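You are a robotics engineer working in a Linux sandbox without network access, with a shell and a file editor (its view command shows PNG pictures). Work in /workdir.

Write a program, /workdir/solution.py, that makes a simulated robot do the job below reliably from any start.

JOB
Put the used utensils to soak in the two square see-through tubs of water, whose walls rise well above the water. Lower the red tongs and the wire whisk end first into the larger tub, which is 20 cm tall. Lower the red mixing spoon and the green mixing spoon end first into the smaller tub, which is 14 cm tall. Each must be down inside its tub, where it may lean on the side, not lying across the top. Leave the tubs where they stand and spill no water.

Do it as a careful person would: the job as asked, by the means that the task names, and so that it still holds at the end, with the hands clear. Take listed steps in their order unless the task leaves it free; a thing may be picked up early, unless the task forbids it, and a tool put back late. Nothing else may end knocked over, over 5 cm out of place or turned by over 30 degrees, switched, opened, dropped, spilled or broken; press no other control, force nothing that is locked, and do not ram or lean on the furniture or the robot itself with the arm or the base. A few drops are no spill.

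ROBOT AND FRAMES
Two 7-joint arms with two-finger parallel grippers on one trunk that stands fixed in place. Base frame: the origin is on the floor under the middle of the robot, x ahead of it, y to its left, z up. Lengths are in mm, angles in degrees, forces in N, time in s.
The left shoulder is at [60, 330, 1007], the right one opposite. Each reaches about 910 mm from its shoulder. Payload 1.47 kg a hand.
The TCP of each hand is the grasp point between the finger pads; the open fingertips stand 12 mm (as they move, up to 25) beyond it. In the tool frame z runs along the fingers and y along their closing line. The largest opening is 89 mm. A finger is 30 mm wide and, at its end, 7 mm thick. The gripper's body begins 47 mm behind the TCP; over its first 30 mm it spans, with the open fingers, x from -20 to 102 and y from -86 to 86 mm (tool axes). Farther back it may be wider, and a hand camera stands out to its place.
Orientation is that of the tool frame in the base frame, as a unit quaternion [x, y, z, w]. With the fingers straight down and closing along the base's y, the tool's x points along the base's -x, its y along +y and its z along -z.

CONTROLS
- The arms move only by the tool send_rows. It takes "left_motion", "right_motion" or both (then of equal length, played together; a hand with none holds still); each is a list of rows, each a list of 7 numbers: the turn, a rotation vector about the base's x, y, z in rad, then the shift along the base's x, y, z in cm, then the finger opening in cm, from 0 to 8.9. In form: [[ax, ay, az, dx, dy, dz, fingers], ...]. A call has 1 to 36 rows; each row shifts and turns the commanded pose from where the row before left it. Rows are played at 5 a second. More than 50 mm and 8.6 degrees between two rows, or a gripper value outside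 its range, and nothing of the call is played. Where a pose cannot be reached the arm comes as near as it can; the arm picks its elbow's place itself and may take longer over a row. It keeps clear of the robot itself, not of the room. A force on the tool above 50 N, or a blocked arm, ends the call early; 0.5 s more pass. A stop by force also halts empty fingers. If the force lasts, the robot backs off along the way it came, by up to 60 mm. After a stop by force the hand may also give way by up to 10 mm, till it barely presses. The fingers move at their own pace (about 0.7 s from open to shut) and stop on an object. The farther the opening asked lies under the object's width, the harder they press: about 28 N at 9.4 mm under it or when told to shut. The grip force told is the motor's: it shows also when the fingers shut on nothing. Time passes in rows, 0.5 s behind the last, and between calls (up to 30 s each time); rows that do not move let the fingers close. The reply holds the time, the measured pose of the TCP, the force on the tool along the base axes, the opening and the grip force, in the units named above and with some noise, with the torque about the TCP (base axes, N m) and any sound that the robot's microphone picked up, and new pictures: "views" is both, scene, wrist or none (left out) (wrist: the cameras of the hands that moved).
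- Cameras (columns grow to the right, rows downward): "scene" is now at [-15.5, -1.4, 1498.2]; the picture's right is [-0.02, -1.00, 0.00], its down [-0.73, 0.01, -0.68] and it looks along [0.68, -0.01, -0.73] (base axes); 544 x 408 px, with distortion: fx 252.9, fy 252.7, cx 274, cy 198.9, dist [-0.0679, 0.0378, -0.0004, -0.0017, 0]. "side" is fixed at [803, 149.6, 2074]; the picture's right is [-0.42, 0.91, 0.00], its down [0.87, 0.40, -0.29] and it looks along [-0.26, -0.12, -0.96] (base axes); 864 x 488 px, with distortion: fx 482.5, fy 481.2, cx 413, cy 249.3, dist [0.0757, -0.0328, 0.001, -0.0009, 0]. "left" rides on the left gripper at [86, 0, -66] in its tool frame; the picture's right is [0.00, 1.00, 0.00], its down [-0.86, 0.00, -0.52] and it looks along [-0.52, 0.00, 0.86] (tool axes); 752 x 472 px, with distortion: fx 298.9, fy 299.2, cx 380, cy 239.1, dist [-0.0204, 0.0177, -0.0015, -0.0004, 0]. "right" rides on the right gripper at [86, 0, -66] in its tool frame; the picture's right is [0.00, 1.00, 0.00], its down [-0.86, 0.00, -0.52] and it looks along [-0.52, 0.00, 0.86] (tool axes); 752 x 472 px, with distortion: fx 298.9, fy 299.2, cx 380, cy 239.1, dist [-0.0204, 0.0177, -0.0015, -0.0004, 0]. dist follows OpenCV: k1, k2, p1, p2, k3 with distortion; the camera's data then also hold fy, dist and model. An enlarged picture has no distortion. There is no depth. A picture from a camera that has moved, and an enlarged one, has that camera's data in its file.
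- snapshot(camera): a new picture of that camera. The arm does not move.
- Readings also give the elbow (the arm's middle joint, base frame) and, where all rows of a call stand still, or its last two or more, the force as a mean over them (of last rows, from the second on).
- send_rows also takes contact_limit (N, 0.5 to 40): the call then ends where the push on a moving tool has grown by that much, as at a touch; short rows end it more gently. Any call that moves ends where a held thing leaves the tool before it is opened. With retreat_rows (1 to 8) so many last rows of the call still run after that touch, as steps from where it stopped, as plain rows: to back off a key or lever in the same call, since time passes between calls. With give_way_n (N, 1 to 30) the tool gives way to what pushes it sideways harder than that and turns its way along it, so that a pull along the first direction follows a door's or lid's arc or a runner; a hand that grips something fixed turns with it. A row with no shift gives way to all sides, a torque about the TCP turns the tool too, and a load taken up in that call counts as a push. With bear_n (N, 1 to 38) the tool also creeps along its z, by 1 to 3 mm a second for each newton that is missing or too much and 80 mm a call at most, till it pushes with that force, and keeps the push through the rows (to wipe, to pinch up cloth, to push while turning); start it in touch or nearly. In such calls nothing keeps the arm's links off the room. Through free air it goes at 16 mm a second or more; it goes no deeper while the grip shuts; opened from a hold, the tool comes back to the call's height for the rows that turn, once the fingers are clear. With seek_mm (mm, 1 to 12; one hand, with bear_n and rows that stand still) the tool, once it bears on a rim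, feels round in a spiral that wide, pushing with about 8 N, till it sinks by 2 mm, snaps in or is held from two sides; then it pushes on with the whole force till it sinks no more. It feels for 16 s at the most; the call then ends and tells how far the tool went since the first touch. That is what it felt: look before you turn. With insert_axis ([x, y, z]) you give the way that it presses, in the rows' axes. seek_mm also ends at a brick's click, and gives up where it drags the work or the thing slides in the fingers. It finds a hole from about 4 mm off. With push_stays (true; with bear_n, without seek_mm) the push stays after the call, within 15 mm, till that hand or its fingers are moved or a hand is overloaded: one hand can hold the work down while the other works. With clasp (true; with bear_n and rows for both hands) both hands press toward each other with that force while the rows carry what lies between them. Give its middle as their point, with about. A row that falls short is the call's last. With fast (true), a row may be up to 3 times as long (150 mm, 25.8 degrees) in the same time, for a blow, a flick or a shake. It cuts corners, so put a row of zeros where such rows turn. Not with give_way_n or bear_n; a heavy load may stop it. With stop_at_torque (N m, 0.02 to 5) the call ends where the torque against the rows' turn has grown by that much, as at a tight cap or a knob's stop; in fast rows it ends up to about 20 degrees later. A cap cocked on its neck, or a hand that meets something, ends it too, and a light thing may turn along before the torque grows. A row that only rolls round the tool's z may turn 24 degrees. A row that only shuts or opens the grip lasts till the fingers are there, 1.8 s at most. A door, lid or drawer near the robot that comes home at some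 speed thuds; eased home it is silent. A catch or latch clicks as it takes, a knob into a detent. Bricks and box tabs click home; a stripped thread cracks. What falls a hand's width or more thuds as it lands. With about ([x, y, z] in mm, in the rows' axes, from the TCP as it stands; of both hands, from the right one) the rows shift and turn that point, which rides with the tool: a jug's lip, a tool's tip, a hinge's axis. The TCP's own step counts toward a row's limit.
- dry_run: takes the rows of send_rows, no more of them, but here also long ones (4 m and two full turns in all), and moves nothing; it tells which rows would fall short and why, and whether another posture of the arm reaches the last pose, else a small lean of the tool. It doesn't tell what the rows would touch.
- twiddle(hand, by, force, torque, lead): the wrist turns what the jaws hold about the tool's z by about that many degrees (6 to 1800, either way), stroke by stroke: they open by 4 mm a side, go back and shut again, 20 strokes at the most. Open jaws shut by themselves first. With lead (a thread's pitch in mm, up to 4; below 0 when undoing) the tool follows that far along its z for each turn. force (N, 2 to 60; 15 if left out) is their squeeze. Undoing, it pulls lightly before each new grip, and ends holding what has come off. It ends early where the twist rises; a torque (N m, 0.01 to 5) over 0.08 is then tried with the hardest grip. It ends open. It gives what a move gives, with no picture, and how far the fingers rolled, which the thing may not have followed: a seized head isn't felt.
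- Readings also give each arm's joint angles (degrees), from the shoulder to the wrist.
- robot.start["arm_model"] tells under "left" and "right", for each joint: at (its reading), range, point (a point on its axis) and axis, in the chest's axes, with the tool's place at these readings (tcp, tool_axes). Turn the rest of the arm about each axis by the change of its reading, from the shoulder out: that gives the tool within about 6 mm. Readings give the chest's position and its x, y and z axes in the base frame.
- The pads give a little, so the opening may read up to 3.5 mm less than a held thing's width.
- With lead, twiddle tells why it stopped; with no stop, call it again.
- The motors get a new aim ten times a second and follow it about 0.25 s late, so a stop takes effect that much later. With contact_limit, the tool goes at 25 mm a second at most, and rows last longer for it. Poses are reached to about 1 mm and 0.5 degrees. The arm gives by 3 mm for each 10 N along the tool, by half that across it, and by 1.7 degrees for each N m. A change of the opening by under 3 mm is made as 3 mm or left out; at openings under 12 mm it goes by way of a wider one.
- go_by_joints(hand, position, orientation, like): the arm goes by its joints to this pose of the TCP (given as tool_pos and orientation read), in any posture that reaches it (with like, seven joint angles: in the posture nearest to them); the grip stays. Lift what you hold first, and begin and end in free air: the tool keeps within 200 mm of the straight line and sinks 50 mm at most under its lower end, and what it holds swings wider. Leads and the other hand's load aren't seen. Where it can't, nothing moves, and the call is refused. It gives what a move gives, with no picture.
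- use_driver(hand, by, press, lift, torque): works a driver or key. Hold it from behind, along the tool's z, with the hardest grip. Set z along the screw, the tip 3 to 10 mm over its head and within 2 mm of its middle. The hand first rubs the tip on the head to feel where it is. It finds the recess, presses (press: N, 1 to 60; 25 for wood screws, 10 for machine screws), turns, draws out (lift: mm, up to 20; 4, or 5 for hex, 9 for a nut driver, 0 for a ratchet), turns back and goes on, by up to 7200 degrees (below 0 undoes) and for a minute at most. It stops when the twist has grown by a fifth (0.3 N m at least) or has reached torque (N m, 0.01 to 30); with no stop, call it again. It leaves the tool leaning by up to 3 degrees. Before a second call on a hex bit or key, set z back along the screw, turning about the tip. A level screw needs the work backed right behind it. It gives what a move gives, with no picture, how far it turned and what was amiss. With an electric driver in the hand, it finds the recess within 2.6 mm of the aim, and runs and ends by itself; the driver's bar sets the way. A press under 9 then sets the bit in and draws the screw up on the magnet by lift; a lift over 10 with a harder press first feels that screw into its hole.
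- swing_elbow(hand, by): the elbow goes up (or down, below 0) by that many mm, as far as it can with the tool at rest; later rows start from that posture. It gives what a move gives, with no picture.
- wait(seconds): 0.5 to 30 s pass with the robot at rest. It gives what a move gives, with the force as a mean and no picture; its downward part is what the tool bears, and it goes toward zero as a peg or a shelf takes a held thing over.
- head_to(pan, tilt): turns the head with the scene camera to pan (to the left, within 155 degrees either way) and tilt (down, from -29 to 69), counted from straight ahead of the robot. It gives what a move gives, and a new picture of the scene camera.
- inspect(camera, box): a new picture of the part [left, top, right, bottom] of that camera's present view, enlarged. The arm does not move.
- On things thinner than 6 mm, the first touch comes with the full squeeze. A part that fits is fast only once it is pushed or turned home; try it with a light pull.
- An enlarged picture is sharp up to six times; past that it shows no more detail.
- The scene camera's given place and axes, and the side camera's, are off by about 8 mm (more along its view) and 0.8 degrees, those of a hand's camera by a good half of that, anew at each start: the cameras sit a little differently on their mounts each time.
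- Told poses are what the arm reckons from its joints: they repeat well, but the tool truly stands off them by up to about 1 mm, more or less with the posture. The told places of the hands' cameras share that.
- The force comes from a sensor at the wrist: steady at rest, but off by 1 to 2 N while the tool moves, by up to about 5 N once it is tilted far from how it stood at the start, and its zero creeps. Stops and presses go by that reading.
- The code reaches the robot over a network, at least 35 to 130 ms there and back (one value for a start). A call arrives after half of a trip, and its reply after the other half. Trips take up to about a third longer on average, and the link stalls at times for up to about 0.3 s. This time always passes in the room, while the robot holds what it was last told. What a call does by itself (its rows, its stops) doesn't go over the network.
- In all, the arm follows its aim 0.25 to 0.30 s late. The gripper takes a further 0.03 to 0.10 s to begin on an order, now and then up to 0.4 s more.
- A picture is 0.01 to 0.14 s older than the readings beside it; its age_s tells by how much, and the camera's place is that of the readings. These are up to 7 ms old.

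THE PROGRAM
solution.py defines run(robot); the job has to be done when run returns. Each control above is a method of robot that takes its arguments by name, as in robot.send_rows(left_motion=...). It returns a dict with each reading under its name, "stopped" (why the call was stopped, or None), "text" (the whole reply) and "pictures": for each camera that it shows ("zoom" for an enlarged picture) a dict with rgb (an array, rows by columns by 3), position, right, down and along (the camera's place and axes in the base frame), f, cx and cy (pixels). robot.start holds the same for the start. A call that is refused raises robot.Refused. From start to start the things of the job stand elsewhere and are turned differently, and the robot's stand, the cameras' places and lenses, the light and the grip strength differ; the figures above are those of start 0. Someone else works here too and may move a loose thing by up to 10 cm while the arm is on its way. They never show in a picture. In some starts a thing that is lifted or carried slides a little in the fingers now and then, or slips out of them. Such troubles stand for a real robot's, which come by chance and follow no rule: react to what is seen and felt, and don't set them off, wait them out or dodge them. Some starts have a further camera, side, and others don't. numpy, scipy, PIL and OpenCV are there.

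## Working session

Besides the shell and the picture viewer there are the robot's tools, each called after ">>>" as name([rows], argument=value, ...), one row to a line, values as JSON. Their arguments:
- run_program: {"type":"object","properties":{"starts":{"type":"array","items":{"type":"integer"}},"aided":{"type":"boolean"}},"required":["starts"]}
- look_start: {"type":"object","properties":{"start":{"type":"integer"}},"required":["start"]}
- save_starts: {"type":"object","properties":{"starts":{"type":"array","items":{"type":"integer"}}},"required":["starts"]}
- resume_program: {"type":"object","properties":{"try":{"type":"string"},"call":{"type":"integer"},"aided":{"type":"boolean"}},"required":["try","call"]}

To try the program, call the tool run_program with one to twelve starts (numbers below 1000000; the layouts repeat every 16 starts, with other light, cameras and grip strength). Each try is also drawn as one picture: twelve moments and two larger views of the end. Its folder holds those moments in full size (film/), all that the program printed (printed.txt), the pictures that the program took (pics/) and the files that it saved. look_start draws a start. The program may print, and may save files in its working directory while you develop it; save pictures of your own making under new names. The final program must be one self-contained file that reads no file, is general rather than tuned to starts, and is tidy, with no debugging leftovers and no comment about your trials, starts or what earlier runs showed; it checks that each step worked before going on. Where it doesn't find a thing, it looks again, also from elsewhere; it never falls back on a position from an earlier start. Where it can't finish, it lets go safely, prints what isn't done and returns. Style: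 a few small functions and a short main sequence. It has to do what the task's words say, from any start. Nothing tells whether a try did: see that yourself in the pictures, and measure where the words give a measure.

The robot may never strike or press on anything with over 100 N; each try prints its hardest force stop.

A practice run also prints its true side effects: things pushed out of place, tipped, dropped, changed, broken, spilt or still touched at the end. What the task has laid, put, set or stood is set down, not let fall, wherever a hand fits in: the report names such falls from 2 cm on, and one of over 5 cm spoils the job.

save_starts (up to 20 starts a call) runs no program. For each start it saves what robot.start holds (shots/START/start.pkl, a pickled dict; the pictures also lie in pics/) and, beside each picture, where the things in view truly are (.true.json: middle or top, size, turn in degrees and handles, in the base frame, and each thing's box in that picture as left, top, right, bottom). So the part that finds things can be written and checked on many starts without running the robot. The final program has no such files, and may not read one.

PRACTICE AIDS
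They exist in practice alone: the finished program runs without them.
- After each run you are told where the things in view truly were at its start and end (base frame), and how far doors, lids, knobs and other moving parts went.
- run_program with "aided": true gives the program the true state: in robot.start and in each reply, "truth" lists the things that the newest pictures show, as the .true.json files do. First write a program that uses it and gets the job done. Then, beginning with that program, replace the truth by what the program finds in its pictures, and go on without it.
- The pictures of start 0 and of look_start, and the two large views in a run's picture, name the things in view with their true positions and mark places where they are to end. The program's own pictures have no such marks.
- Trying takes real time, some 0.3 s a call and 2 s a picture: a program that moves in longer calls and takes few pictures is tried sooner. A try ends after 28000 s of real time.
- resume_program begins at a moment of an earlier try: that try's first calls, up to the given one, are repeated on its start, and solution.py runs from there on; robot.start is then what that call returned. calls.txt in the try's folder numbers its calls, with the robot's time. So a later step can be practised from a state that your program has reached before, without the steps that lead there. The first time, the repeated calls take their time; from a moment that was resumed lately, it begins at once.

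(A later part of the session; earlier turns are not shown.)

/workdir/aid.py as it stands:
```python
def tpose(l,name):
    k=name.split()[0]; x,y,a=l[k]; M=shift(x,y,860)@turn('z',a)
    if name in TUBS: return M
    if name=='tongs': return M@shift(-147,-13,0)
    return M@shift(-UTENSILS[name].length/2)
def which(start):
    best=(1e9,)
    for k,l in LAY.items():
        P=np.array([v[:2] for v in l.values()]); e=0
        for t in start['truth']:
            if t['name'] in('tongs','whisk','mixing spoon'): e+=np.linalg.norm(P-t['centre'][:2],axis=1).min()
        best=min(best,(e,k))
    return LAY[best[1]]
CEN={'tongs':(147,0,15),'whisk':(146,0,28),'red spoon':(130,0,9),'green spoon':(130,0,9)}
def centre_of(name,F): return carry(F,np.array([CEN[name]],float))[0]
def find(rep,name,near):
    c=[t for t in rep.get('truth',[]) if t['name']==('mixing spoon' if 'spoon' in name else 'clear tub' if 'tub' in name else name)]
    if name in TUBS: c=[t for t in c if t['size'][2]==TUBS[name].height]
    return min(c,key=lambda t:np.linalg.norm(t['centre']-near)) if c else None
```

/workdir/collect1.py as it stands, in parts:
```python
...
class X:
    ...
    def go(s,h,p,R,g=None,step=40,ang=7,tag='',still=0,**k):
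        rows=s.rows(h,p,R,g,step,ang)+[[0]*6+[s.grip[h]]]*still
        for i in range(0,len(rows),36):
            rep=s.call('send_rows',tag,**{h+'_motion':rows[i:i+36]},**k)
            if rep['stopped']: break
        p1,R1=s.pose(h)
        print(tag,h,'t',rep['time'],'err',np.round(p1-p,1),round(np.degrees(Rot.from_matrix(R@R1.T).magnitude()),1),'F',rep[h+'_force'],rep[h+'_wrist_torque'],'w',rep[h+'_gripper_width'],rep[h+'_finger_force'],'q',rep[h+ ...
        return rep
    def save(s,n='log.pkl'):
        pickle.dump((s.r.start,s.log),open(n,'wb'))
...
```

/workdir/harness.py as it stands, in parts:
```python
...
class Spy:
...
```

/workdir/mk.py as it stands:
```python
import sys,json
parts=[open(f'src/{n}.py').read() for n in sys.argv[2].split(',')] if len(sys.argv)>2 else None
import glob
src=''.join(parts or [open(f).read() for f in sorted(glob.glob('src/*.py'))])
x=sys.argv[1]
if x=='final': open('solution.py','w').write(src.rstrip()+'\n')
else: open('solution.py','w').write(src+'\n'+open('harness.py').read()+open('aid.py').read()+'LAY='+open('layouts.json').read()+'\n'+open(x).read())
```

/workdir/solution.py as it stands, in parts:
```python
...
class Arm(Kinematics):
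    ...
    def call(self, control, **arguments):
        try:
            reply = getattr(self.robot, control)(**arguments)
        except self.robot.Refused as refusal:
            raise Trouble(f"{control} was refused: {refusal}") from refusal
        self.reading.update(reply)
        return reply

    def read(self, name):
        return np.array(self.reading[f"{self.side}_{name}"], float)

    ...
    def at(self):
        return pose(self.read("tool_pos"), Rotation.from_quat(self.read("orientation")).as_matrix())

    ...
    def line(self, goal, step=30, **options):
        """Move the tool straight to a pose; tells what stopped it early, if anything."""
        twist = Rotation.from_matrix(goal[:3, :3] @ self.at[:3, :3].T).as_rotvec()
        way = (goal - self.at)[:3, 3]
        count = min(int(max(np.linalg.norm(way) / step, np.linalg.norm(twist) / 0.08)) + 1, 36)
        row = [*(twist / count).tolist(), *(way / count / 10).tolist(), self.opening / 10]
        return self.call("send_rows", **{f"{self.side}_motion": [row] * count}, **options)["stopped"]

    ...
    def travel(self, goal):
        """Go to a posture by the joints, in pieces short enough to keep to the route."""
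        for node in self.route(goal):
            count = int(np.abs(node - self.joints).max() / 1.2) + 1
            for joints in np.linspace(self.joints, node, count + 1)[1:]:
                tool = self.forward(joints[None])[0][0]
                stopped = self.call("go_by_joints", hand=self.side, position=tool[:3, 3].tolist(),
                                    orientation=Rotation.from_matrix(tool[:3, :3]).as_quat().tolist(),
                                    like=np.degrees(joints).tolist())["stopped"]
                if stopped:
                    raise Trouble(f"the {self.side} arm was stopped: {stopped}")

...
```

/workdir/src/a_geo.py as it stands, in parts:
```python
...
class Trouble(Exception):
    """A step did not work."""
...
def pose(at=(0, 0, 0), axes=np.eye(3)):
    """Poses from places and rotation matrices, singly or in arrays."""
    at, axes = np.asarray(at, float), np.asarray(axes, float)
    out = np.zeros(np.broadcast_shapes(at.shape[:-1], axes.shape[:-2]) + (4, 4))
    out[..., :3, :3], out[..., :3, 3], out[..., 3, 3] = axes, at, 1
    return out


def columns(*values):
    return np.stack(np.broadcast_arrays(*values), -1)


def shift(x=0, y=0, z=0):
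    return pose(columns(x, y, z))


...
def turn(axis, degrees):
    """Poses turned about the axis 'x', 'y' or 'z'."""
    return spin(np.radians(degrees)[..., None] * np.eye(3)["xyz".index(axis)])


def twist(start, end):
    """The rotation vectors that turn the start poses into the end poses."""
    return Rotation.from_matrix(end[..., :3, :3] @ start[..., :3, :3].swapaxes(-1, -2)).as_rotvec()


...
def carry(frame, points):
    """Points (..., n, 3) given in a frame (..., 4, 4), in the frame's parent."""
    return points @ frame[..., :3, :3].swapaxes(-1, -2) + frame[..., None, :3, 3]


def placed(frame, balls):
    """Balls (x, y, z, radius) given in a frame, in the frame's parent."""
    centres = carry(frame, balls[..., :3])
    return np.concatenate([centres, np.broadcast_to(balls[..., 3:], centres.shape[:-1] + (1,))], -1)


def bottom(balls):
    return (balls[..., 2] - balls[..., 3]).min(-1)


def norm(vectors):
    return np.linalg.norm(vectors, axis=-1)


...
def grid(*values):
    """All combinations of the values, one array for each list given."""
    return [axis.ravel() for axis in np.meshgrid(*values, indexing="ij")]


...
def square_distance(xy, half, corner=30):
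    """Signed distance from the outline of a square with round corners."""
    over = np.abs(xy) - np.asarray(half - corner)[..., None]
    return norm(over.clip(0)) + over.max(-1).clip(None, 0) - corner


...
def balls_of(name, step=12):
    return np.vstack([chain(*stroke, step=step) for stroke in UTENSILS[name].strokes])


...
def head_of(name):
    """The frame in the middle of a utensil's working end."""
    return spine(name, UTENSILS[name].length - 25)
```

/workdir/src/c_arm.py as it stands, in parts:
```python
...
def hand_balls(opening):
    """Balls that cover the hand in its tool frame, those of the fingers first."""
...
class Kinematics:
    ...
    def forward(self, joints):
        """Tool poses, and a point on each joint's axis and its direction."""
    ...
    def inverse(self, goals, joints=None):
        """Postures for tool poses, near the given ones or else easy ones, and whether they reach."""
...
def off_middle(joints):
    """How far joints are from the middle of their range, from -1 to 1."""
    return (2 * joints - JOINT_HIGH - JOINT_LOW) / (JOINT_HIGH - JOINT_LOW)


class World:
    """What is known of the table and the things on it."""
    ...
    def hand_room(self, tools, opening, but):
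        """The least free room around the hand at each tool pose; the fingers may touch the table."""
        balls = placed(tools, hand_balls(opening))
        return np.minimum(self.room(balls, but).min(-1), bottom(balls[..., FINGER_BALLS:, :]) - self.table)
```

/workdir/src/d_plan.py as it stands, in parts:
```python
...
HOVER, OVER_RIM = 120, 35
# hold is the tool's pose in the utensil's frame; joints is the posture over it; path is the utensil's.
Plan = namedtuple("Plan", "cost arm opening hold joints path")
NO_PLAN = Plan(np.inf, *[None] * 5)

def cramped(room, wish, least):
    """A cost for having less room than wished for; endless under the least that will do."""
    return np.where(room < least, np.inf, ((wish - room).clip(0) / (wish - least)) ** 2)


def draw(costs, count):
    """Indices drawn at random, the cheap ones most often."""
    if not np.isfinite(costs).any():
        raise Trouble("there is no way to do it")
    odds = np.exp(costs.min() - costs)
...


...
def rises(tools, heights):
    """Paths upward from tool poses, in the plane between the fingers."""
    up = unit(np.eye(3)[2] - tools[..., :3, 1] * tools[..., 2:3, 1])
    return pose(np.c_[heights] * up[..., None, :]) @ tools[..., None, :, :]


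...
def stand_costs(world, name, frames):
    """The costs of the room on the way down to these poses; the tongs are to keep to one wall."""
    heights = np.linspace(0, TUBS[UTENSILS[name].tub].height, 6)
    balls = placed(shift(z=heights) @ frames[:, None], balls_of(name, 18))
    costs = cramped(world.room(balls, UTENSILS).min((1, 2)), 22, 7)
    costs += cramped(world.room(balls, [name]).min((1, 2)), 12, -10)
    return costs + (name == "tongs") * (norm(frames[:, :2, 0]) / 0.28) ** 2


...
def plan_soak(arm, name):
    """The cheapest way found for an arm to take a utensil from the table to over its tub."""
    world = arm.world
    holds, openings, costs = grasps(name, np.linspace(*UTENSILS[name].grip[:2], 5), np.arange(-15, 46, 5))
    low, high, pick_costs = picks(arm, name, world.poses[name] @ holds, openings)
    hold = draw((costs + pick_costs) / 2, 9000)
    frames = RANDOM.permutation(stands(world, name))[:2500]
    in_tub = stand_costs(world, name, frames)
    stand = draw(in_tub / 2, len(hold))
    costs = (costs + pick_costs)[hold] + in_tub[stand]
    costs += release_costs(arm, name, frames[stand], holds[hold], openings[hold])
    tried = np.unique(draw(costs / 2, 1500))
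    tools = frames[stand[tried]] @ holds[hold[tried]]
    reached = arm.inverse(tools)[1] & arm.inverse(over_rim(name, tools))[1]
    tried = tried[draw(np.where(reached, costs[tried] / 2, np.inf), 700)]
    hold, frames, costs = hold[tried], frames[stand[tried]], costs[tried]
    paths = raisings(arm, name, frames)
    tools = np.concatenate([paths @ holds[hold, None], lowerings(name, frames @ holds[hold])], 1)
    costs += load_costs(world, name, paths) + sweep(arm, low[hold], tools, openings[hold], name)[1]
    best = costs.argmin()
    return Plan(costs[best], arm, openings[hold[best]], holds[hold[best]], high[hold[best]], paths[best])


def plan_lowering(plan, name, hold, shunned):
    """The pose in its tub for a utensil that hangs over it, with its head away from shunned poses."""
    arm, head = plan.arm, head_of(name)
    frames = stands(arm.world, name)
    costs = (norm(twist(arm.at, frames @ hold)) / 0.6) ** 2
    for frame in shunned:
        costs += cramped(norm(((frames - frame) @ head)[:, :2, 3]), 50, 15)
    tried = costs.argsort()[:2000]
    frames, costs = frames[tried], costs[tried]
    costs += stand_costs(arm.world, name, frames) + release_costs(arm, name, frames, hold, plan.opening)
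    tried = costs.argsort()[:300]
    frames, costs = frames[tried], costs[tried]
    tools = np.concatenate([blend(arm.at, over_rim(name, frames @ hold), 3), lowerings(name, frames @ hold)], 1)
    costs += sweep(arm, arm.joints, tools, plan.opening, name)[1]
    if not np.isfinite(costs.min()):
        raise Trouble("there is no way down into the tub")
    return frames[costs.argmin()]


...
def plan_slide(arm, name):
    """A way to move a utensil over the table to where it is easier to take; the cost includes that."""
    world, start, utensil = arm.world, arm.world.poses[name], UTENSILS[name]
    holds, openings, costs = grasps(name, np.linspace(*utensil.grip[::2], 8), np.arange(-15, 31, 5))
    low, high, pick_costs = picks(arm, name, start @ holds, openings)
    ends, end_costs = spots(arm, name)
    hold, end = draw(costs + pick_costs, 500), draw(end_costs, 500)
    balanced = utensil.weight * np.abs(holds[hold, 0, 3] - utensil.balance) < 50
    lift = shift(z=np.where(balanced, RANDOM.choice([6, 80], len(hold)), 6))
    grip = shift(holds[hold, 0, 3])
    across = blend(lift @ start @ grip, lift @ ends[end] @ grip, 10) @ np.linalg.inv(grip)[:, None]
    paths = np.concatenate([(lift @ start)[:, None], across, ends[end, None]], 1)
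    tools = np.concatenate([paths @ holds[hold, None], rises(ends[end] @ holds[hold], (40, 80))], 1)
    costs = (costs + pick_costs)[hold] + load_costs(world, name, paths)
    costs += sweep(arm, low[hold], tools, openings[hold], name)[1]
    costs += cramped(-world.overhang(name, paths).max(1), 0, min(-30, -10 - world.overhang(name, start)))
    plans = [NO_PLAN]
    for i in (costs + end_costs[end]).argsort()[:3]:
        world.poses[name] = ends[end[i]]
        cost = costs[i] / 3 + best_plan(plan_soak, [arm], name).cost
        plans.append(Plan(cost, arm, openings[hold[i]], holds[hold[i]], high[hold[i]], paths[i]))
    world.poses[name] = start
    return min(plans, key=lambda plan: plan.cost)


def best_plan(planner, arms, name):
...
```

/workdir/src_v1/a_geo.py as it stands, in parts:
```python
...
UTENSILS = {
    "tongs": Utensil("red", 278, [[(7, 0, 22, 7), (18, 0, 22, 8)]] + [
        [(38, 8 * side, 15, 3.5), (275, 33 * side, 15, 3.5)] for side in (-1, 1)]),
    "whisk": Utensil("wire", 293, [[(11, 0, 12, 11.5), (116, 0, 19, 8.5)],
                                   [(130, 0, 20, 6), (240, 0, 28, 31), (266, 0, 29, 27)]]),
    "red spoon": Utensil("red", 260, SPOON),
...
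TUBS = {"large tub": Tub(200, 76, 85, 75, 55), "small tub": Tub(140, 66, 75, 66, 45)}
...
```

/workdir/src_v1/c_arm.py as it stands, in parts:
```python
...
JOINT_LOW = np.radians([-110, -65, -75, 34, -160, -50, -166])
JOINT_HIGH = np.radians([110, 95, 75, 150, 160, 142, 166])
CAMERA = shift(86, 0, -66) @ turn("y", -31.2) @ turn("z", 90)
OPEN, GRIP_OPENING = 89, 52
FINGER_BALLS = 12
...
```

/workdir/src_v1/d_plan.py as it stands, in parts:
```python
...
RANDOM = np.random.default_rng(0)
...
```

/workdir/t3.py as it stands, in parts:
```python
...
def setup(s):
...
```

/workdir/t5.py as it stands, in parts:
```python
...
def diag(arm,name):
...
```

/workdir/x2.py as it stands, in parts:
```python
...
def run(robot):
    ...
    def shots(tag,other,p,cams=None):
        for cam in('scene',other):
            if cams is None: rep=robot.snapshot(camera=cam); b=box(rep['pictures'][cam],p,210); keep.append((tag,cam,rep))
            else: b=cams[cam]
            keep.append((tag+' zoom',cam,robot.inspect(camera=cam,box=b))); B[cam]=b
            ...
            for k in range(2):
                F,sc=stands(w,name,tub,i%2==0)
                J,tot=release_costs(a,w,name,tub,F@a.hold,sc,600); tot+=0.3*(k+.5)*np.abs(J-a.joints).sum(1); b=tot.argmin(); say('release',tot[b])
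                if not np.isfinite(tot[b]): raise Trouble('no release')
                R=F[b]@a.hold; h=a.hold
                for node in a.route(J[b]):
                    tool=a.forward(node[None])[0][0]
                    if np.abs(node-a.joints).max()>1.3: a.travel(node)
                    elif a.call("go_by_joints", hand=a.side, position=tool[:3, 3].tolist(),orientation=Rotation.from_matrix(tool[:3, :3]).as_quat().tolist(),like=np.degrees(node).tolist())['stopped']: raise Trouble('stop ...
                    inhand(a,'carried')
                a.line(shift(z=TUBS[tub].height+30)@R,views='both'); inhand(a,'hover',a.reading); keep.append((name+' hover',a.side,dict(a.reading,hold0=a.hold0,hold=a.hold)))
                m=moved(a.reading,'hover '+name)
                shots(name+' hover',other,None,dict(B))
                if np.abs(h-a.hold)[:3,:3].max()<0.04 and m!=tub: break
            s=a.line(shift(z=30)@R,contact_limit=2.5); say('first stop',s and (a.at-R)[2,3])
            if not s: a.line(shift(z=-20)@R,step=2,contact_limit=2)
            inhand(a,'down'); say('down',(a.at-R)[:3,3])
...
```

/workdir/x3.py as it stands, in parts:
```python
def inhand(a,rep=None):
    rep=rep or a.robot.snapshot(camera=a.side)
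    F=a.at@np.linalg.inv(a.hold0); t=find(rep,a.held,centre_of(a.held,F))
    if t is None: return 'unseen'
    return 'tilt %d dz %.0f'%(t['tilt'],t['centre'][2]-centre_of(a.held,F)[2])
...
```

```bash
cd /workdir && sed -i 's/pose(np.c_\[heights\] \* up/pose(columns(heights) * up/' src/d_plan.py && (python3 t3.py 0 1 2 3 4 5 6 7 > my/p0.txt 2>&1 &) ; python3 t3.py 8 9 10 11 12 13 14 15 > my/p1.txt 2>&1; sleep 25; cat my/p0.txt my/p1.txt
```

```text
 0 tongs 0.9 | 0.9 s 50 t 20 r  0 back  l 9 p29 2s
 0 whisk inf slide 2.0 [s115 t  0 r 14 back  lift 6 d 84 yaw 26] | 1.2 s 39 t 25 r  0 front l17 p18 8s
 0 red s 0.5 | 0.5 s 69 t 20 r  0 front l14 p18 2s
 0 green 1.3 | 1.3 s 70 t  5 r  0 back  l23 p25 1s
 1 tongs 2.7 | 2.7 s 80 t 15 r-13 back  l10 p25 2s
 1 whisk 2.7 | 2.7 s 38 t  0 r  0 back  l17 p 8 2s
 1 red s 1.9 | 1.9 s 80 t  0 r  0 back  l17 p14 1s
 1 green 0.6 | 0.6 s 60 t 15 r  0 front l12 p15 2s
 2 tongs 2.0 | 2.0 s 57 t  5 r  0 back  l10 p14 2s
 2 whisk 5.6 slide 1.4 [s115 t  0 r  0 back  lift 6 d 121 yaw 81] | 1.4 s 55 t 25 r  0 back  l10 p17 8s
 2 red s 0.2 | 0.2 s 70 t 10 r  0 back  l18 p27 2s
 2 green 1.5 | 1.5 s 60 t 10 r  0 front l12 p16 2s
 3 tongs inf slide 2.6 [s 93 t 10 r  0 front lift 6 d 54 yaw -46] | 3.0 s 50 t 20 r  0 front l11 p 9 9s
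 3 whisk 1.4 | 1.4 s 39 t 25 r  0 back  l13 p22 2s
 3 red s 0.6 | 0.6 s 69 t 25 r  0 front l13 p29 2s
 3 green 1.0 | 1.0 s 80 t 10 r  0 back  l13 p16 1s
 4 tongs inf slide 2.0 [s149 t -5 r  0 front lift 6 d 75 yaw -34] | 2.3 s 50 t 20 r  0 front l 9 p17 9s
 4 whisk 1.8 | 1.8 s 47 t 25 r  0 front l17 p13 2s
 4 red s 0.3 | 0.3 s 80 t 20 r  0 back  l17 p35 2s
 4 green 0.5 | 0.5 s 79 t 25 r  0 front l12 p13 2s
 5 tongs 6.6 slide 8.2 | 6.6 s 48 t-10 r 13 back  l26 p16 6s
 5 whisk 2.3 | 2.3 s 47 t 20 r  0 back  l13 p16 2s
 5 red s 1.2 | 1.2 s 70 t 10 r  0 front l12 p 8 1s
 5 green 1.5 | 1.5 s 56 t 30 r -7 back  l20 p30 1s
 6 tongs 1.0 | 1.0 s 49 t 25 r  0 back  l 9 p34 2s
 6 whisk 3.1 slide 1.9 [s116 t  5 r-14 front lift 6 d 58 yaw -46] | 1.5 s 55 t 25 r  0 front l14 p16 8s
 6 red s 1.5 | 1.5 s 60 t 15 r  0 front l16 p17 2s
 6 green 1.0 | 1.0 s 70 t  0 r  0 back  l20 p16 1s
 7 tongs 4.9 slide 3.3 [s122 t  5 r  0 back  lift 80 d 44 yaw -31] | 4.0 s 64 t  5 r-13 back  l19 p24 10s
 7 whisk 2.5 | 2.5 s 47 t 25 r  0 front l10 p18 1s
 7 red s 1.0 | 1.0 s 60 t 10 r  0 front l16 p 4 1s
 7 green 1.1 | 1.1 s 67 t 35 r  0 front l17 p32 1s
 8 tongs 2.4 | 2.4 s 49 t 25 r  0 front l10 p15 2s
 8 whisk inf slide 1.7 [s114 t -5 r  0 back  lift 6 d 91 yaw 96] | 1.5 s 47 t 30 r  0 back  l14 p29 7s
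 8 red s 0.8 | 0.8 s 57 t 30 r  0 front l18 p27 2s
 8 green 2.4 | 2.4 s 80 t  0 r  0 back  l16 p10 2s
 9 tongs 2.0 | 2.0 s 57 t 25 r  0 back  l10 p34 2s
 9 whisk 1.7 | 1.7 s 47 t 30 r  0 front l14 p20 2s
 9 red s 1.2 | 1.2 s 70 t  5 r -7 back  l20 p25 2s
 9 green 0.7 | 0.7 s 78 t 30 r  0 front l13 p20 2s
10 tongs inf slide 1.0 [s150 t  0 r  0 front lift 80 d 7 yaw -47] | 1.2 s 50 t 20 r  0 back  l10 p30 9s
10 whisk 1.5 | 1.5 s 47 t 25 r  0 front l16 p14 2s
10 red s 2.1 | 2.1 s 56 t 30 r -7 back  l28 p53 1s
10 green 2.5 | 2.5 s 70 t 15 r  0 back  l12 p15 2s
11 tongs inf slide 1.3 [s120 t -5 r  0 front lift 80 d 51 yaw -87] | 1.1 s 50 t 20 r  0 back  l10 p30 10s
11 whisk 1.7 | 1.7 s 47 t 20 r  0 back  l10 p12 2s
11 red s 1.0 | 1.0 s 70 t  5 r  0 back  l18 p22 2s
11 green 0.4 | 0.4 s 69 t 25 r  0 back  l15 p14 2s
12 tongs 3.2 slide 1.2 [s151 t 25 r  0 front lift 6 d 18 yaw 19] | 1.6 s 49 t 10 r  0 back  l11 p14 10s
12 whisk 3.4 slide 1.4 [s116 t  5 r  0 back  lift 6 d 97 yaw 58] | 1.2 s 39 t 20 r  0 back  l16 p16 10s
12 red s 0.4 | 0.4 s 70 t 10 r  0 back  l12 p15 1s
12 green 0.8 | 0.8 s 57 t 30 r  0 front l15 p25 2s
13 tongs 1.9 | 1.9 s 49 t  5 r  0 back  l13 p16 2s
13 whisk 2.1 | 2.1 s 47 t  5 r  0 back  l13 p12 2s
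13 red s 0.1 | 0.1 s 69 t 25 r  0 back  l21 p40 2s
13 green inf slide 1.4 [s165 t  0 r  0 back  lift 6 d 55 yaw 160] | 1.1 s 79 t 25 r  0 back  l12 p35 8s
14 tongs 3.0 slide 1.2 [s122 t  5 r  0 front lift 80 d 54 yaw -42] | 1.5 s 57 t 25 r  0 back  l 9 p34 11s
14 whisk 1.4 | 1.4 s 38 t 35 r  0 front l14 p30 2s
14 red s 0.7 | 0.7 s 80 t 20 r  0 back  l18 p38 2s
14 green 1.0 | 1.0 s 60 t -5 r  0 back  l25 p20 2s
15 tongs 2.0 | 2.0 s 49 t 30 r  0 back  l10 p21 2s
15 whisk inf slide 1.6 [s106 t 10 r  0 back  lift 6 d 39 yaw -21] | 1.7 s 39 t 20 r  0 back  l16 p10 9s
15 red s 0.3 | 0.3 s 59 t 20 r  0 front l18 p12 2s
15 green 2.0 | 2.0 s 56 t 35 r  0 front l20 p15 2s
```

```bash
cd /workdir && python3 - <<'E'
d=open('src/d_plan.py').read()
d=d.replace('''# hold is the tool's pose in the utensil's frame; joints is the posture over it; path is the utensil's.
Plan = namedtuple("Plan", "cost arm opening hold joints path")
NO_PLAN = Plan(np.inf, *[None] * 5)''','''# hold is the tool's pose in the utensil's frame; joints is the posture over it; path is the utensil's.
Plan = namedtuple("Plan", "cost name to_tub arm opening hold joints path")
NO_PLAN = Plan(np.inf, *[None] * 7)''')
d=d.replace('''    return Plan(costs[best], arm, openings[hold[best]], holds[hold[best]], high[hold[best]], paths[best])''','''    hold = hold[best]
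    return Plan(costs[best], name, True, arm, openings[hold], holds[hold], high[hold], paths[best])''')
d=d.replace("Plan(cost, arm, openings","Plan(cost, name, False, arm, openings")
d=d.replace('''def plan_lowering(plan, name, hold, shunned):''','''def plan_lowering(plan, hold, shunned):''').replace('''    arm, head = plan.arm, head_of(name)
''','''    arm, name, head = plan.arm, plan.name, head_of(plan.name)
''')
d=d.replace('''    """The costs of the room on the way down to these poses; the tongs are to keep to one wall."""''','''    """The costs of the room on the way down to these poses; in the large tub, keep to one wall."""''')
d=d.replace('''(name == "tongs") * (norm(frames''','''(UTENSILS[name].tub == "large tub") * (norm(frames''').replace("/ 0.28) ** 2","/ 0.35) ** 2")
d=d.rstrip()+'''


def choose_plan(arms, names, easy):
    """The first plan that is easy enough for one of these utensils, or else the cheapest."""
    plans = []
    for name in names:
        for planner in (plan_soak, plan_slide):
            plans.append(best_plan(planner, arms, name))
            if plans[-1].cost < easy:
                return plans[-1]
    return plans[draw(100 * np.array([plan.cost for plan in plans]), 1)[0]]


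'''
open('src/d_plan.py','w').write(d)
E
cat > src/e_move.py <<'E'
# ---------------------------------------------------------------- moving

def call(robot, control, **arguments):
    try:
        return getattr(robot, control)(**arguments)
    except robot.Refused as refusal:
        raise Trouble(f"{control} was refused: {refusal}") from refusal


class Arm(Kinematics):
    """One arm with its hand: its readings and its moves."""

    def __init__(self, robot, side, world):
        super().__init__(robot.start, side)
        self.robot, self.side, self.world, self.opening = robot, side, world, OPEN
        self.note(robot.start)

    def note(self, reply):
        """Take over the readings of a reply; tells what stopped the call early, if anything."""
        axes = Rotation.from_quat(reply[f"{self.side}_orientation"]).as_matrix()
        self.at = pose(reply[f"{self.side}_tool_pos"], axes)
        self.joints = np.radians(reply[f"{self.side}_joint angles"])
        self.width = reply[f"{self.side}_gripper_width"]
        self.hand = placed(self.at, hand_balls(self.width))
        self.world.solids[self.side] = np.vstack([self.links(self.joints[None])[1][0], self.hand])
        return reply.get("stopped")

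    def rooms(self, joints, opening, name=None):
        """The least free room around the arm and the hand in each posture, one utensil left out."""
        tool, links = self.links(joints)
        but = [name, self.side]
        hand = placed(tool, hand_balls(opening))[:, ::2, None]
        own = norm(hand[..., :3] - links[:, None, :5, :3]) - hand[..., 3] - links[:, None, :5, 3]
        return np.min([self.world.hand_room(tool, opening, but), self.world.room(links, but).min(1),
                       bottom(links[:, 1:]) - self.world.table, own.min((1, 2)) + 20], 0)

    def send(self, steps, **options):
        """Play steps (turn in rad, shift in mm); tells what stopped them early, if anything."""
        rows = [[*step[:3], *step[3:] / 10, self.opening / 10] for step in np.array(steps, float)]
        for first in range(0, len(rows), 36):
            motion = {f"{self.side}_motion": np.array(rows[first:first + 36]).tolist()}
            if stopped := self.note(call(self.robot, "send_rows", **motion, **options)):
                return stopped
        return None

    def follow(self, path, step=20, **options):
        """Move the tool through poses in even rows; tells what stopped it early, if anything."""
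        starts = np.array([self.at, *path[:-1]])
        legs = np.c_[twist(starts, np.array(path)), (path - starts)[:, :3, 3]]
        counts = np.rint(np.maximum(norm(legs[:, :3]) * 280, norm(legs[:, 3:])) / step).astype(int).clip(1)
        return self.send(np.repeat(legs / counts[:, None], counts, 0), **options)

    def move(self, path, step=20):
        """Move the tool through poses, and make sure that it got to the last."""
        stopped = self.follow(path, step)
        if stopped or norm((self.at - path[-1])[:3, 3]) > 8 or norm(twist(self.at, path[-1])) > 0.06:
            raise Trouble(f"the {self.side} hand did not get there: {stopped or 'out of reach'}")

    def fingers(self, opening):
        self.opening = opening
        self.send(np.zeros((3, 6)))

    def route(self, goal):
        """Postures that lead the empty hand to the goal posture through free air."""
        ends = np.array([self.joints, goal])
        least = min(20, self.rooms(ends, self.opening).min() - 4)
        for count, spread in ((1, 0), (80, 0.3), (250, 0.6)):
            vias = ends[0] + [[0.3], [0.7]] * (goal - ends[0]) + RANDOM.normal(0, spread, (count, 1, 7))
            vias = (vias + RANDOM.normal(0, spread / 2, vias.shape)).clip(JOINT_LOW, JOINT_HIGH)
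            nodes = np.concatenate([np.tile(ends[0], (count, 1, 1)), vias, np.tile(goal, (count, 1, 1))], 1)
            legs = np.diff(nodes, axis=1)
            steps = (nodes[:, :3, None] + columns(np.linspace(0.05, 0.95, 10)) * legs[:, :, None]).reshape(-1, 7)
            room = np.minimum(self.rooms(steps, self.opening), self.forward(steps)[0][:, 2, 3] - self.world.table - 30)
            tight = cramped(room, 70, least).reshape(count, -1).mean(1)
            best = (6 * tight + norm(legs).sum(1) / 3).argmin()
            if tight[best] < (0.15 if spread < 0.5 else np.inf):
                return nodes[best, 1:] if spread else ends[1:]
        raise Trouble(f"there is no free way for the {self.side} arm")

    def travel(self, goal):
        """Go to a posture by the joints, in pieces short enough to keep to the route."""
        for node in self.route(goal):
            for joints in np.linspace(self.joints, node, int(np.abs(node - self.joints).max() / 1.2) + 2)[1:]:
                tool = self.forward(joints[None])[0][0]
                reply = call(self.robot, "go_by_joints", hand=self.side, position=tool[:3, 3].tolist(),
                             orientation=Rotation.from_matrix(tool[:3, :3]).as_quat().tolist(),
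                             like=np.degrees(joints).tolist())
                if stopped := self.note(reply):
                    raise Trouble(f"the {self.side} arm was stopped: {stopped}")

    def park(self):
        """Go aside, out of the other arm's way, with the camera toward the middle of the table."""
        if np.abs(self.joints - PARKED).max() > 0.15:
            self.travel(PARKED)

    def snapshot(self):
        picture = call(self.robot, "snapshot", camera=self.side)["pictures"][self.side]
        return picture | {"fingers": self.hand[:FINGER_BALLS + 6]}


E
cat > t6.py <<'E'
from t3 import *
w,arms=setup(0); a=arms[0]; w.poses={}
for x,y in((500,600),(700,400),(520,130),(820,300),(860,100)):
  for z in (1200,1250,1300,1350,1400):
    yaw,pitch=grid(np.arange(0,360,15),(0,))
    T=shift(x,y,z)@turn('z',yaw)@turn('x',180+pitch)@np.linalg.inv(CAMERA)
    q,ok=a.inverse(T); print(x,y,z,ok.sum(),yaw[ok])
print(np.degrees(PARKED), a.forward(PARKED[None])[0][0]@CAMERA*[100,100,100,1], arms[1].forward(PARKED[None])[0][0]@CAMERA*[100,100,100,1])
E
python3 t6.py
```

```text
500 600 1200 17 [  0  15  30  45  60 180 195 210 225 240 255 270 285 300 315 330 345]
500 600 1250 15 [  0  15  30  45 195 210 225 240 255 270 285 300 315 330 345]
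500 600 1300 13 [  0  15  30 210 225 240 255 270 285 300 315 330 345]
500 600 1350 11 [  0  15 225 240 255 270 285 300 315 330 345]
500 600 1400 9 [  0 240 255 270 285 300 315 330 345]
700 400 1200 11 [195 210 225 240 255 270 285 300 315 330 345]
700 400 1250 10 [210 225 240 255 270 285 300 315 330 345]
700 400 1300 8 [225 240 255 270 285 300 315 330]
700 400 1350 7 [225 240 255 270 285 300 315]
700 400 1400 4 [255 270 285 300]
520 130 1200 18 [  0  15 120 135 150 165 180 195 210 225 240 255 270 285 300 315 330 345]
520 130 1250 16 [  0 135 150 165 180 195 210 225 240 255 270 285 300 315 330 345]
520 130 1300 14 [150 165 180 195 210 225 240 255 270 285 300 315 330 345]
520 130 1350 12 [165 180 195 210 225 240 255 270 285 300 315 330]
520 130 1400 10 [180 195 210 225 240 255 270 285 300 315]
820 300 1200 6 [225 240 255 270 285 300]
820 300 1250 5 [240 255 270 285 300]
820 300 1300 2 [255 270]
820 300 1350 0 []
820 300 1400 0 []
860 100 1200 0 []
860 100 1250 0 []
860 100 1300 0 []
860 100 1350 0 []
860 100 1400 0 []
[ -56.    6.    0.   90.   80.  127. -104.] [[ -95.  -14.   28.  425.]
 [ -31.   57.  -77.  533.]
 [  -5.  -81.  -58. 1392.]
 [   0.    0.    0.    1.]] [[  95.  -14.   28.  425.]
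 [ -31.  -57.   77. -533.]
 [   6.  -81.  -58. 1392.]
 [   0.    0.    0.    1.]]
```

```bash
cd /workdir && cat > src/b_vis.py <<'E'
# ---------------------------------------------------------------- seeing

CELL = 4
AREA = np.stack(np.meshgrid(np.arange(200, 1150, CELL), np.arange(-800, 1000, CELL), 0, indexing="ij"), -1)[:, :, 0]


def project(picture, points):
    """Pixel coordinates of points in the base frame."""
    seen = (points - picture["position"]) @ np.array([picture[k] for k in ("right", "down", "along")]).T
    x, y = np.moveaxis((seen[..., :2] / seen[..., 2:].clip(1)).clip(-3, 3), -1, 0)
    k1, k2, p1, p2, _ = picture.get("dist", np.zeros(5))
    r2 = x * x + y * y
    radial = 1 + k1 * r2 + k2 * r2 * r2
    u = x * radial + 2 * p1 * x * y + p2 * (r2 + 2 * x * x)
    v = y * radial + 2 * p2 * x * y + p1 * (r2 + 2 * y * y)
    return u * picture["f"] + picture["cx"], v * picture.get("fy", picture["f"]) + picture["cy"]


def pixels_per_mm(picture, points):
    return picture["f"] / ((points - picture["position"]) @ picture["along"]).clip(20)


def sample(image, picture, points):
    """An image's values where a picture shows the points; 0 outside it."""
    u, v = (c.reshape(-1, c.shape[-1]).astype(np.float32) for c in project(picture, points))
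    return cv2.remap(image, u, v, cv2.INTER_LINEAR).reshape(points.shape[:-1])


def blur(image, sigma):
    return cv2.GaussianBlur(image, (0, 0), sigma)


def spread(image, size):
    return cv2.dilate(image, cv2.getStructuringElement(cv2.MORPH_ELLIPSE, (size, size)))


def ramp(value, low, high):
    return np.clip((value - low) / (high - low), 0, 1)


def cues(picture):
    """Maps from 0 to 1 of what the fingers leave in view, and what looks red, green, like wire and like water."""
    if "cues" not in picture:
        rgb = picture["rgb"].astype(np.float32)
        seen = np.ones(rgb.shape[:2], np.float32)
        for *centre, radius in picture.get("fingers", ()):
            u, v = project(picture, np.array(centre))
            cv2.circle(seen, (int(u), int(v)), int((radius + 6) * pixels_per_mm(picture, np.array(centre))), 0, -1)
        r, g, b = np.moveaxis(np.log(blur(rgb, 0.7) + 8), -1, 0)
        middle = np.s_[len(r) // 6:len(r) * 3 // 5, r.shape[1] // 4:r.shape[1] * 3 // 4]
        red, green, blue = (tint - np.median(tint[middle])
                            for tint in (r - np.maximum(g, b), g - np.maximum(r, b), (g + b) / 2 - r))
        red, green = ramp(red, 0.45, 0.9), ramp(green, 0.25, 0.55)
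        grey = np.log(rgb.mean(2) + 15)
        fine = blur(np.abs(blur(grey, 0.7) - blur(grey, 2)), 1)
        plain = seen * (1 - spread(np.maximum(red, green), 7))
        picture["cues"] = {
            "seen": seen, "red": red * seen, "green": green * seen,
            "wire": ramp(fine - np.median(fine[middle]), 0.012, 0.045) * plain,
            "water": ramp(blur(blue, 1), 0.03, 0.085) * plain * (1 - spread(ramp(rgb.max(2), 225, 245), 7))}
    return picture["cues"]


def layers(pictures, cue, points):
    return np.array([sample(cues(picture)[cue], picture, points) for picture in pictures])


def overlay(pictures, cue, points):
    """A cue at points, averaged over the pictures that show them."""
    return layers(pictures, cue, points).sum(0) / layers(pictures, "seen", points).sum(0).clip(1)


def table_height(pictures):
    """The height of the table, from where the pictures agree on the coloured things that lie on it."""
    def agreement(height):
        views = sum(layers(pictures, cue, AREA + (0, 0, height + 11)) for cue in ("red", "green"))
        return (views.sum(0) ** 2).sum() / ((views ** 2).sum() + 1)

    rough = max(range(650, 1050, 12), key=agreement)
    return max(range(rough - 12, rough + 13), key=agreement)


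def template(name, band):
    """Points on and around a thing, with weights that average to 1 on it and to -1 around it."""
    xy = columns(*grid(np.arange(-109, 320, 2), np.arange(-109, 110, 2)))
    if name in TUBS:
        gap, height = square_distance(xy, TUBS[name].water, 26), np.full(len(xy), TUBS[name].level)
    else:
        balls = balls_of(name, step=3)
        gaps = norm(xy[:, None] - balls[:, :2]) - balls[:, 3]
        gap, height = gaps.min(1), balls[gaps.argmin(1), 2]
    inside, around = (gap < 0) & (gap > -2 * band), (gap > 1.5) & (gap < 1.5 + band)
    weights = inside / inside.sum() - around / around.sum()
    return np.c_[xy, height][weights != 0], weights[weights != 0]


def search(name, view, allowed):
    """The best (x, y, yaw) for a thing in a map of the area, with its middle in the allowed cells."""
    points, weights = template(name, 14)
    middle, reach = np.r_[points[:, :2].mean(0), 0], 180 // CELL
    best = (-np.inf,)
    for yaw in range(0, 90 if name in TUBS else 360, 4):
        cells = np.rint(carry(turn("z", yaw), points - middle)[:, :2] / CELL).astype(int) + reach
        kernel = np.zeros((2 * reach + 1,) * 2, np.float32)
        np.add.at(kernel, tuple(cells.T), weights)
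        scores = cv2.filter2D(view, -1, kernel, borderType=cv2.BORDER_CONSTANT) - 2 * ~allowed
        origin = AREA.reshape(-1, 3)[scores.argmax()] - carry(turn("z", yaw), middle[None])[0]
        best = max(best, (scores.max(), *origin[:2], yaw))
    return np.array(best[1:])


def polish(score, start, steps):
    """The values near the start where the score is highest, and that score."""
    simplex = start + np.vstack([np.zeros(len(steps)), np.diag(steps)])
    fit = minimize(lambda values: -score(values), start, method="Nelder-Mead",
                   options={"initial_simplex": simplex, "xatol": 0.1, "fatol": 1e-4})
    return fit.x, -fit.fun


def locate(name, pictures, table, allowed):
    """The pose of a thing on the table, and how well it matches what the pictures show of it, up to 1."""
    cue = "water" if name in TUBS else UTENSILS[name].cue
    points, weights = template(name, 8)

    def frame(values):
        return shift(values[0], values[1], table) @ turn("z", values[2])

    rough = search(name, overlay(pictures, cue, AREA + (0, 0, table + points[:, 2].mean())), allowed)
    values, score = polish(lambda v: overlay(pictures, cue, carry(frame(v), points)) @ weights, rough, [4, 4, 2])
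    shown = overlay(pictures, "seen", carry(frame(values), points)) @ weights.clip(0)
    return frame(values), score / max(shown, 0.3)


def near(place, radius):
    """The cells of the area within a radius of a place."""
    return norm(AREA[..., :2] - place[:2]) < radius


def clutter(pictures, world):
    """Balls that cover whatever else stands on the table: places where all the pictures show edges."""
    solid = np.zeros(AREA.shape[:2], bool)
    for height in (30, 45, 60):
        points = AREA + (0, 0, world.table + height)
        seen = layers(pictures, "seen", points) > 0.9
        edges = np.array([spread(view, 3) for view in layers(pictures, "wire", points)])
        solid |= ((edges > 0.4) | ~seen).all(0) & (seen.sum(0) > 1)
    solid = cv2.morphologyEx(solid.astype(np.uint8), cv2.MORPH_OPEN, np.ones((2, 2)))
    places = AREA[::2, ::2][solid[::2, ::2] > 0]
    balls = np.c_[places + (0, 0, world.table + 20), np.zeros(len(places))]
    balls = balls[world.room(balls, ["clutter"]) > 25]
    return np.vstack([balls + (0, 0, lift, 8) for lift in (-10, 5, 20, 35, 50)])


E
cat > x4.py <<'E'
def look_down(arms, place):
    """A picture from a hand's camera that looks straight down from as near a place as it can get."""
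    arm = min(arms, key=lambda arm: norm(place[:2] - arm.points[0, :2]))
    for other in arms:
        if other is not arm:
            other.park()
    offsets = RANDOM.normal(0, 1, (600, 3)) * RANDOM.uniform(0.3, 2, (600, 1))
    cameras = pose(place + offsets * (50, 50, 60)) @ turn("z", RANDOM.uniform(0, 360, 600)) @ turn("x", 180)
    joints, reached = arm.inverse(cameras @ np.linalg.inv(CAMERA))
    costs = norm(offsets) ** 2 + (off_middle(joints) ** 12).sum(1) + norm(joints - arm.joints) / 3
    costs += cramped(arm.rooms(joints, OPEN), 80, 40)
    arm.travel(joints[draw(np.where(reached, 10 * costs, np.inf), 1)[0]])
    return arm.snapshot()
def run(robot):
    np.set_printoptions(suppress=True,precision=1,linewidth=200)
    robot=Spy(robot); l=which(robot.start); w=World()
    arms=[Arm(robot,h,w) for h in('left','right')]; P=[];T=[]
    for x,y in((500,620),(700,400),(520,130),(720,-80),(680,-400),(480,-330)):
        P.append(look_down(arms,np.array([x,y,1370.])))
    w.table=860; w.poses={n:tpose(l,n) for n in [*UTENSILS,*TUBS]}
    for n in ('small tub','large tub'): T.append(look_down(arms,w.poses[n][:3,3]+(0,0,420)))
    robot.save(); _pk.dump((l,P,T),open('keep.pkl','wb'))
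E
python3 mk.py x4.py && python3 -c "import solution"
```

```text
(no output)
```

>>> run_program(starts=[48,49,50,51,52,53,54,55,56,57,58,59], aided=true)

```text
start 48: the program ran to its end; ended at 38 s after 23 calls; force stops 0; side effects: none; picture: runs/009_start48/film.png
truly, at the start (base frame, mm): tongs middle [579.0, 345.0, 875.0], turned -99.0 degrees; whisk middle [818.0, 303.0, 888.0], turned -97.0 degrees; mixing spoon middle [614.0, -317.0, 869.0], turned 6.0 degrees; mixing spoon middle [506.0, -435.0, 868.0], turned 12.0 degrees; clear tub middle [516.0, 52.0, 960.0], turned -9.0 degrees
truly, at the end (base frame, mm): tongs middle [579.0, 345.0, 875.0], turned -99.0 degrees; whisk middle [818.0, 303.0, 888.0], turned -97.0 degrees; mixing spoon middle [614.0, -317.0, 869.0], turned 6.0 degrees; mixing spoon middle [506.0, -435.0, 868.0], turned 12.0 degrees; clear tub middle [516.0, 52.0, 960.0], turned -9.0 degrees

start 49: the program ran to its end; ended at 32 s after 23 calls; force stops 0; side effects: none; picture: runs/009_start49/film.png
truly, at the start (base frame, mm): tongs middle [581.0, 178.0, 875.0], turned 109.0 degrees; whisk middle [599.0, 552.0, 888.0], turned -120.0 degrees; mixing spoon middle [671.0, -236.0, 869.0], turned -2.0 degrees; mixing spoon middle [599.0, -388.0, 869.0], turned -23.0 degrees; clear tub middle [535.0, -98.0, 930.0], turned -21.0 degrees
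truly, at the end (base frame, mm): tongs middle [581.0, 178.0, 875.0], turned 109.0 degrees; whisk middle [599.0, 552.0, 888.0], turned -120.0 degrees; mixing spoon middle [671.0, -236.0, 869.0], turned -2.0 degrees; mixing spoon middle [599.0, -388.0, 869.0], turned -23.0 degrees; clear tub middle [780.0, 71.0, 960.0], turned -127.0 degrees; steel bowl middle [1016.0, 197.0, 900.0], turned -92.0 degrees; clear tub middle [535.0, -98.0, 930.0], turned -21.0 degrees

start 50: the program ran to its end; ended at 35 s after 25 calls; force stops 0; side effects: none; picture: runs/009_start50/film.png
truly, at the start (base frame, mm): tongs middle [590.0, 319.0, 875.0], turned -174.0 degrees; whisk middle [654.0, 539.0, 888.0], turned -172.0 degrees; mixing spoon middle [564.0, -190.0, 869.0], turned 174.0 degrees; mixing spoon middle [538.0, -318.0, 869.0], turned -12.0 degrees; clear tub middle [429.0, 148.0, 960.0], turned 179.0 degrees
truly, at the end (base frame, mm): tongs middle [590.0, 319.0, 875.0], turned -174.0 degrees; whisk middle [654.0, 539.0, 888.0], turned -172.0 degrees; mixing spoon middle [564.0, -190.0, 869.0], turned 174.0 degrees; mixing spoon middle [538.0, -318.0, 869.0], turned -12.0 degrees; clear tub middle [429.0, 148.0, 960.0], turned 179.0 degrees; clear tub middle [651.0, 42.0, 930.0], turned -24.0 degrees

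start 51: the program ran to its end; ended at 39 s after 26 calls; force stops 0; side effects: none; picture: runs/009_start51/film.png
truly, at the start (base frame, mm): tongs middle [811.0, 196.0, 875.0], turned 1.0 degrees; whisk middle [666.0, 436.0, 888.0], turned -74.0 degrees; mixing spoon middle [610.0, -290.0, 869.0], turned 0.0 degrees; mixing spoon middle [635.0, -425.0, 869.0], turned -150.0 degrees
truly, at the end (base frame, mm): tongs middle [811.0, 196.0, 875.0], turned 1.0 degrees; whisk middle [666.0, 436.0, 888.0], turned -74.0 degrees; mixing spoon middle [610.0, -290.0, 869.0], turned 0.0 degrees; mixing spoon middle [635.0, -425.0, 869.0], turned -150.0 degrees; clear tub middle [538.0, 62.0, 960.0], turned 79.0 degrees

start 52: the program ran to its end; ended at 35 s after 25 calls; force stops 0; side effects: none; picture: runs/009_start52/film.png
truly, at the start (base frame, mm): tongs middle [610.0, 260.0, 875.0], turned 13.0 degrees; whisk middle [693.0, 517.0, 888.0], turned 13.0 degrees; mixing spoon middle [466.0, -191.0, 869.0], turned -111.0 degrees; mixing spoon middle [707.0, -387.0, 869.0], turned 29.0 degrees; clear tub middle [546.0, 90.0, 960.0], turned -104.0 degrees
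truly, at the end (base frame, mm): tongs middle [610.0, 260.0, 875.0], turned 13.0 degrees; whisk middle [693.0, 517.0, 888.0], turned 13.0 degrees; mixing spoon middle [466.0, -191.0, 869.0], turned -111.0 degrees; mixing spoon middle [707.0, -387.0, 869.0], turned 29.0 degrees; clear tub middle [546.0, 90.0, 960.0], turned -104.0 degrees; clear tub middle [678.0, -121.0, 930.0], turned 103.0 degrees

start 53: the program ran to its end; ended at 32 s after 23 calls; force stops 0; side effects: none; picture: runs/009_start53/film.png
truly, at the start (base frame, mm): tongs middle [671.0, 261.0, 875.0], turned 177.0 degrees; whisk middle [607.0, 464.0, 888.0], turned -81.0 degrees; mixing spoon middle [508.0, -246.0, 868.0], turned 0.0 degrees; mixing spoon middle [728.0, -321.0, 869.0], turned 92.0 degrees; clear tub middle [582.0, -102.0, 930.0], turned 110.0 degrees
truly, at the end (base frame, mm): tongs middle [671.0, 261.0, 875.0], turned 177.0 degrees; whisk middle [607.0, 464.0, 888.0], turned -81.0 degrees; mixing spoon middle [508.0, -246.0, 868.0], turned 0.0 degrees; mixing spoon middle [728.0, -321.0, 869.0], turned 92.0 degrees; clear tub middle [654.0, 131.0, 960.0], turned 179.0 degrees; clear tub middle [582.0, -102.0, 930.0], turned 110.0 degrees

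start 54: the program ran to its end; ended at 39 s after 24 calls; force stops 0; side effects: none; picture: runs/009_start54/film.png
truly, at the start (base frame, mm): tongs middle [493.0, 120.0, 875.0], turned 80.0 degrees; whisk middle [806.0, 365.0, 888.0], turned 88.0 degrees; mixing spoon middle [560.0, -290.0, 869.0], turned 0.0 degrees; mixing spoon middle [578.0, -434.0, 869.0], turned 168.0 degrees; clear tub middle [650.0, 56.0, 960.0], turned -79.0 degrees
truly, at the end (base frame, mm): tongs middle [493.0, 120.0, 875.0], turned 80.0 degrees; whisk middle [806.0, 365.0, 888.0], turned 88.0 degrees; mixing spoon middle [560.0, -290.0, 869.0], turned 0.0 degrees; mixing spoon middle [578.0, -434.0, 869.0], turned 168.0 degrees; clear tub middle [650.0, 56.0, 960.0], turned -79.0 degrees

start 55: the program ran to its end; ended at 31 s after 23 calls; force stops 0; side effects: none; picture: runs/009_start55/film.png
truly, at the start (base frame, mm): tongs middle [662.0, 232.0, 875.0], turned -176.0 degrees; whisk middle [715.0, 404.0, 888.0], turned 20.0 degrees; mixing spoon middle [561.0, -275.0, 869.0], turned 1.0 degrees; mixing spoon middle [782.0, -385.0, 869.0], turned 13.0 degrees; clear tub middle [496.0, 91.0, 960.0], turned 3.0 degrees
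truly, at the end (base frame, mm): tongs middle [662.0, 232.0, 875.0], turned -176.0 degrees; whisk middle [715.0, 404.0, 888.0], turned 20.0 degrees; mixing spoon middle [561.0, -275.0, 869.0], turned 1.0 degrees; mixing spoon middle [782.0, -385.0, 869.0], turned 13.0 degrees; clear tub middle [496.0, 91.0, 960.0], turned 3.0 degrees; clear tub middle [611.0, -100.0, 930.0], turned 179.0 degrees

start 56: the program ran to its end; ended at 34 s after 23 calls; force stops 0; side effects: none; picture: runs/009_start56/film.png
truly, at the start (base frame, mm): tongs middle [663.0, 343.0, 875.0], turned -6.0 degrees; whisk middle [687.0, 481.0, 888.0], turned -161.0 degrees; mixing spoon middle [668.0, -215.0, 869.0], turned -4.0 degrees; mixing spoon middle [664.0, -320.0, 869.0], turned -163.0 degrees; clear tub middle [636.0, 149.0, 960.0], turned 94.0 degrees
truly, at the end (base frame, mm): tongs middle [663.0, 343.0, 875.0], turned -6.0 degrees; whisk middle [687.0, 481.0, 888.0], turned -161.0 degrees; mixing spoon middle [668.0, -215.0, 869.0], turned -4.0 degrees; mixing spoon middle [664.0, -320.0, 869.0], turned -163.0 degrees; clear tub middle [636.0, 149.0, 960.0], turned 94.0 degrees; clear tub middle [633.0, -49.0, 930.0], turned -80.0 degrees

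start 57: the program ran to its end; ended at 37 s after 24 calls; force stops 0; side effects: none; picture: runs/009_start57/film.png
truly, at the start (base frame, mm): tongs middle [595.0, 224.0, 875.0], turned 0.0 degrees; whisk middle [712.0, 333.0, 888.0], turned -10.0 degrees; mixing spoon middle [736.0, -248.0, 869.0], turned 91.0 degrees; mixing spoon middle [592.0, -453.0, 869.0], turned 18.0 degrees; clear tub middle [596.0, 83.0, 960.0], turned 163.0 degrees
truly, at the end (base frame, mm): tongs middle [595.0, 224.0, 875.0], turned 0.0 degrees; whisk middle [712.0, 333.0, 888.0], turned -10.0 degrees; mixing spoon middle [736.0, -248.0, 869.0], turned 91.0 degrees; mixing spoon middle [592.0, -453.0, 869.0], turned 18.0 degrees; clear tub middle [596.0, 83.0, 960.0], turned 163.0 degrees; clear tub middle [565.0, -156.0, 930.0], turned -98.0 degrees

start 58: the program ran to its end; ended at 33 s after 24 calls; force stops 0; side effects: none; picture: runs/009_start58/film.png
truly, at the start (base frame, mm): tongs middle [652.0, 233.0, 875.0], turned 3.0 degrees; whisk middle [653.0, 533.0, 888.0], turned 36.0 degrees; mixing spoon middle [512.0, -344.0, 869.0], turned 174.0 degrees; mixing spoon middle [533.0, -474.0, 869.0], turned -3.0 degrees; clear tub middle [478.0, 78.0, 960.0], turned -82.0 degrees
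truly, at the end (base frame, mm): tongs middle [652.0, 233.0, 875.0], turned 3.0 degrees; whisk middle [653.0, 533.0, 888.0], turned 36.0 degrees; mixing spoon middle [512.0, -344.0, 869.0], turned 174.0 degrees; mixing spoon middle [533.0, -474.0, 869.0], turned -3.0 degrees; clear tub middle [478.0, 78.0, 960.0], turned -82.0 degrees; clear tub middle [577.0, -198.0, 930.0], turned 69.0 degrees

start 59: the program ran to its end; ended at 33 s after 23 calls; force stops 0; side effects: none; picture: runs/009_start59/film.png
truly, at the start (base frame, mm): tongs middle [652.0, 264.0, 875.0], turned 5.0 degrees; whisk middle [592.0, 477.0, 888.0], turned 84.0 degrees; mixing spoon middle [514.0, -221.0, 869.0], turned -3.0 degrees; mixing spoon middle [455.0, -361.0, 869.0], turned 160.0 degrees; clear tub middle [580.0, -100.0, 930.0], turned -90.0 degrees; clear tub middle [511.0, 106.0, 960.0], turned 14.0 degrees
truly, at the end (base frame, mm): tongs middle [652.0, 264.0, 875.0], turned 5.0 degrees; whisk middle [592.0, 477.0, 888.0], turned 84.0 degrees; mixing spoon middle [514.0, -221.0, 869.0], turned -3.0 degrees; mixing spoon middle [455.0, -361.0, 869.0], turned 160.0 degrees; clear tub middle [511.0, 106.0, 960.0], turned 14.0 degrees; clear tub middle [580.0, -100.0, 930.0], turned -90.0 degrees
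```

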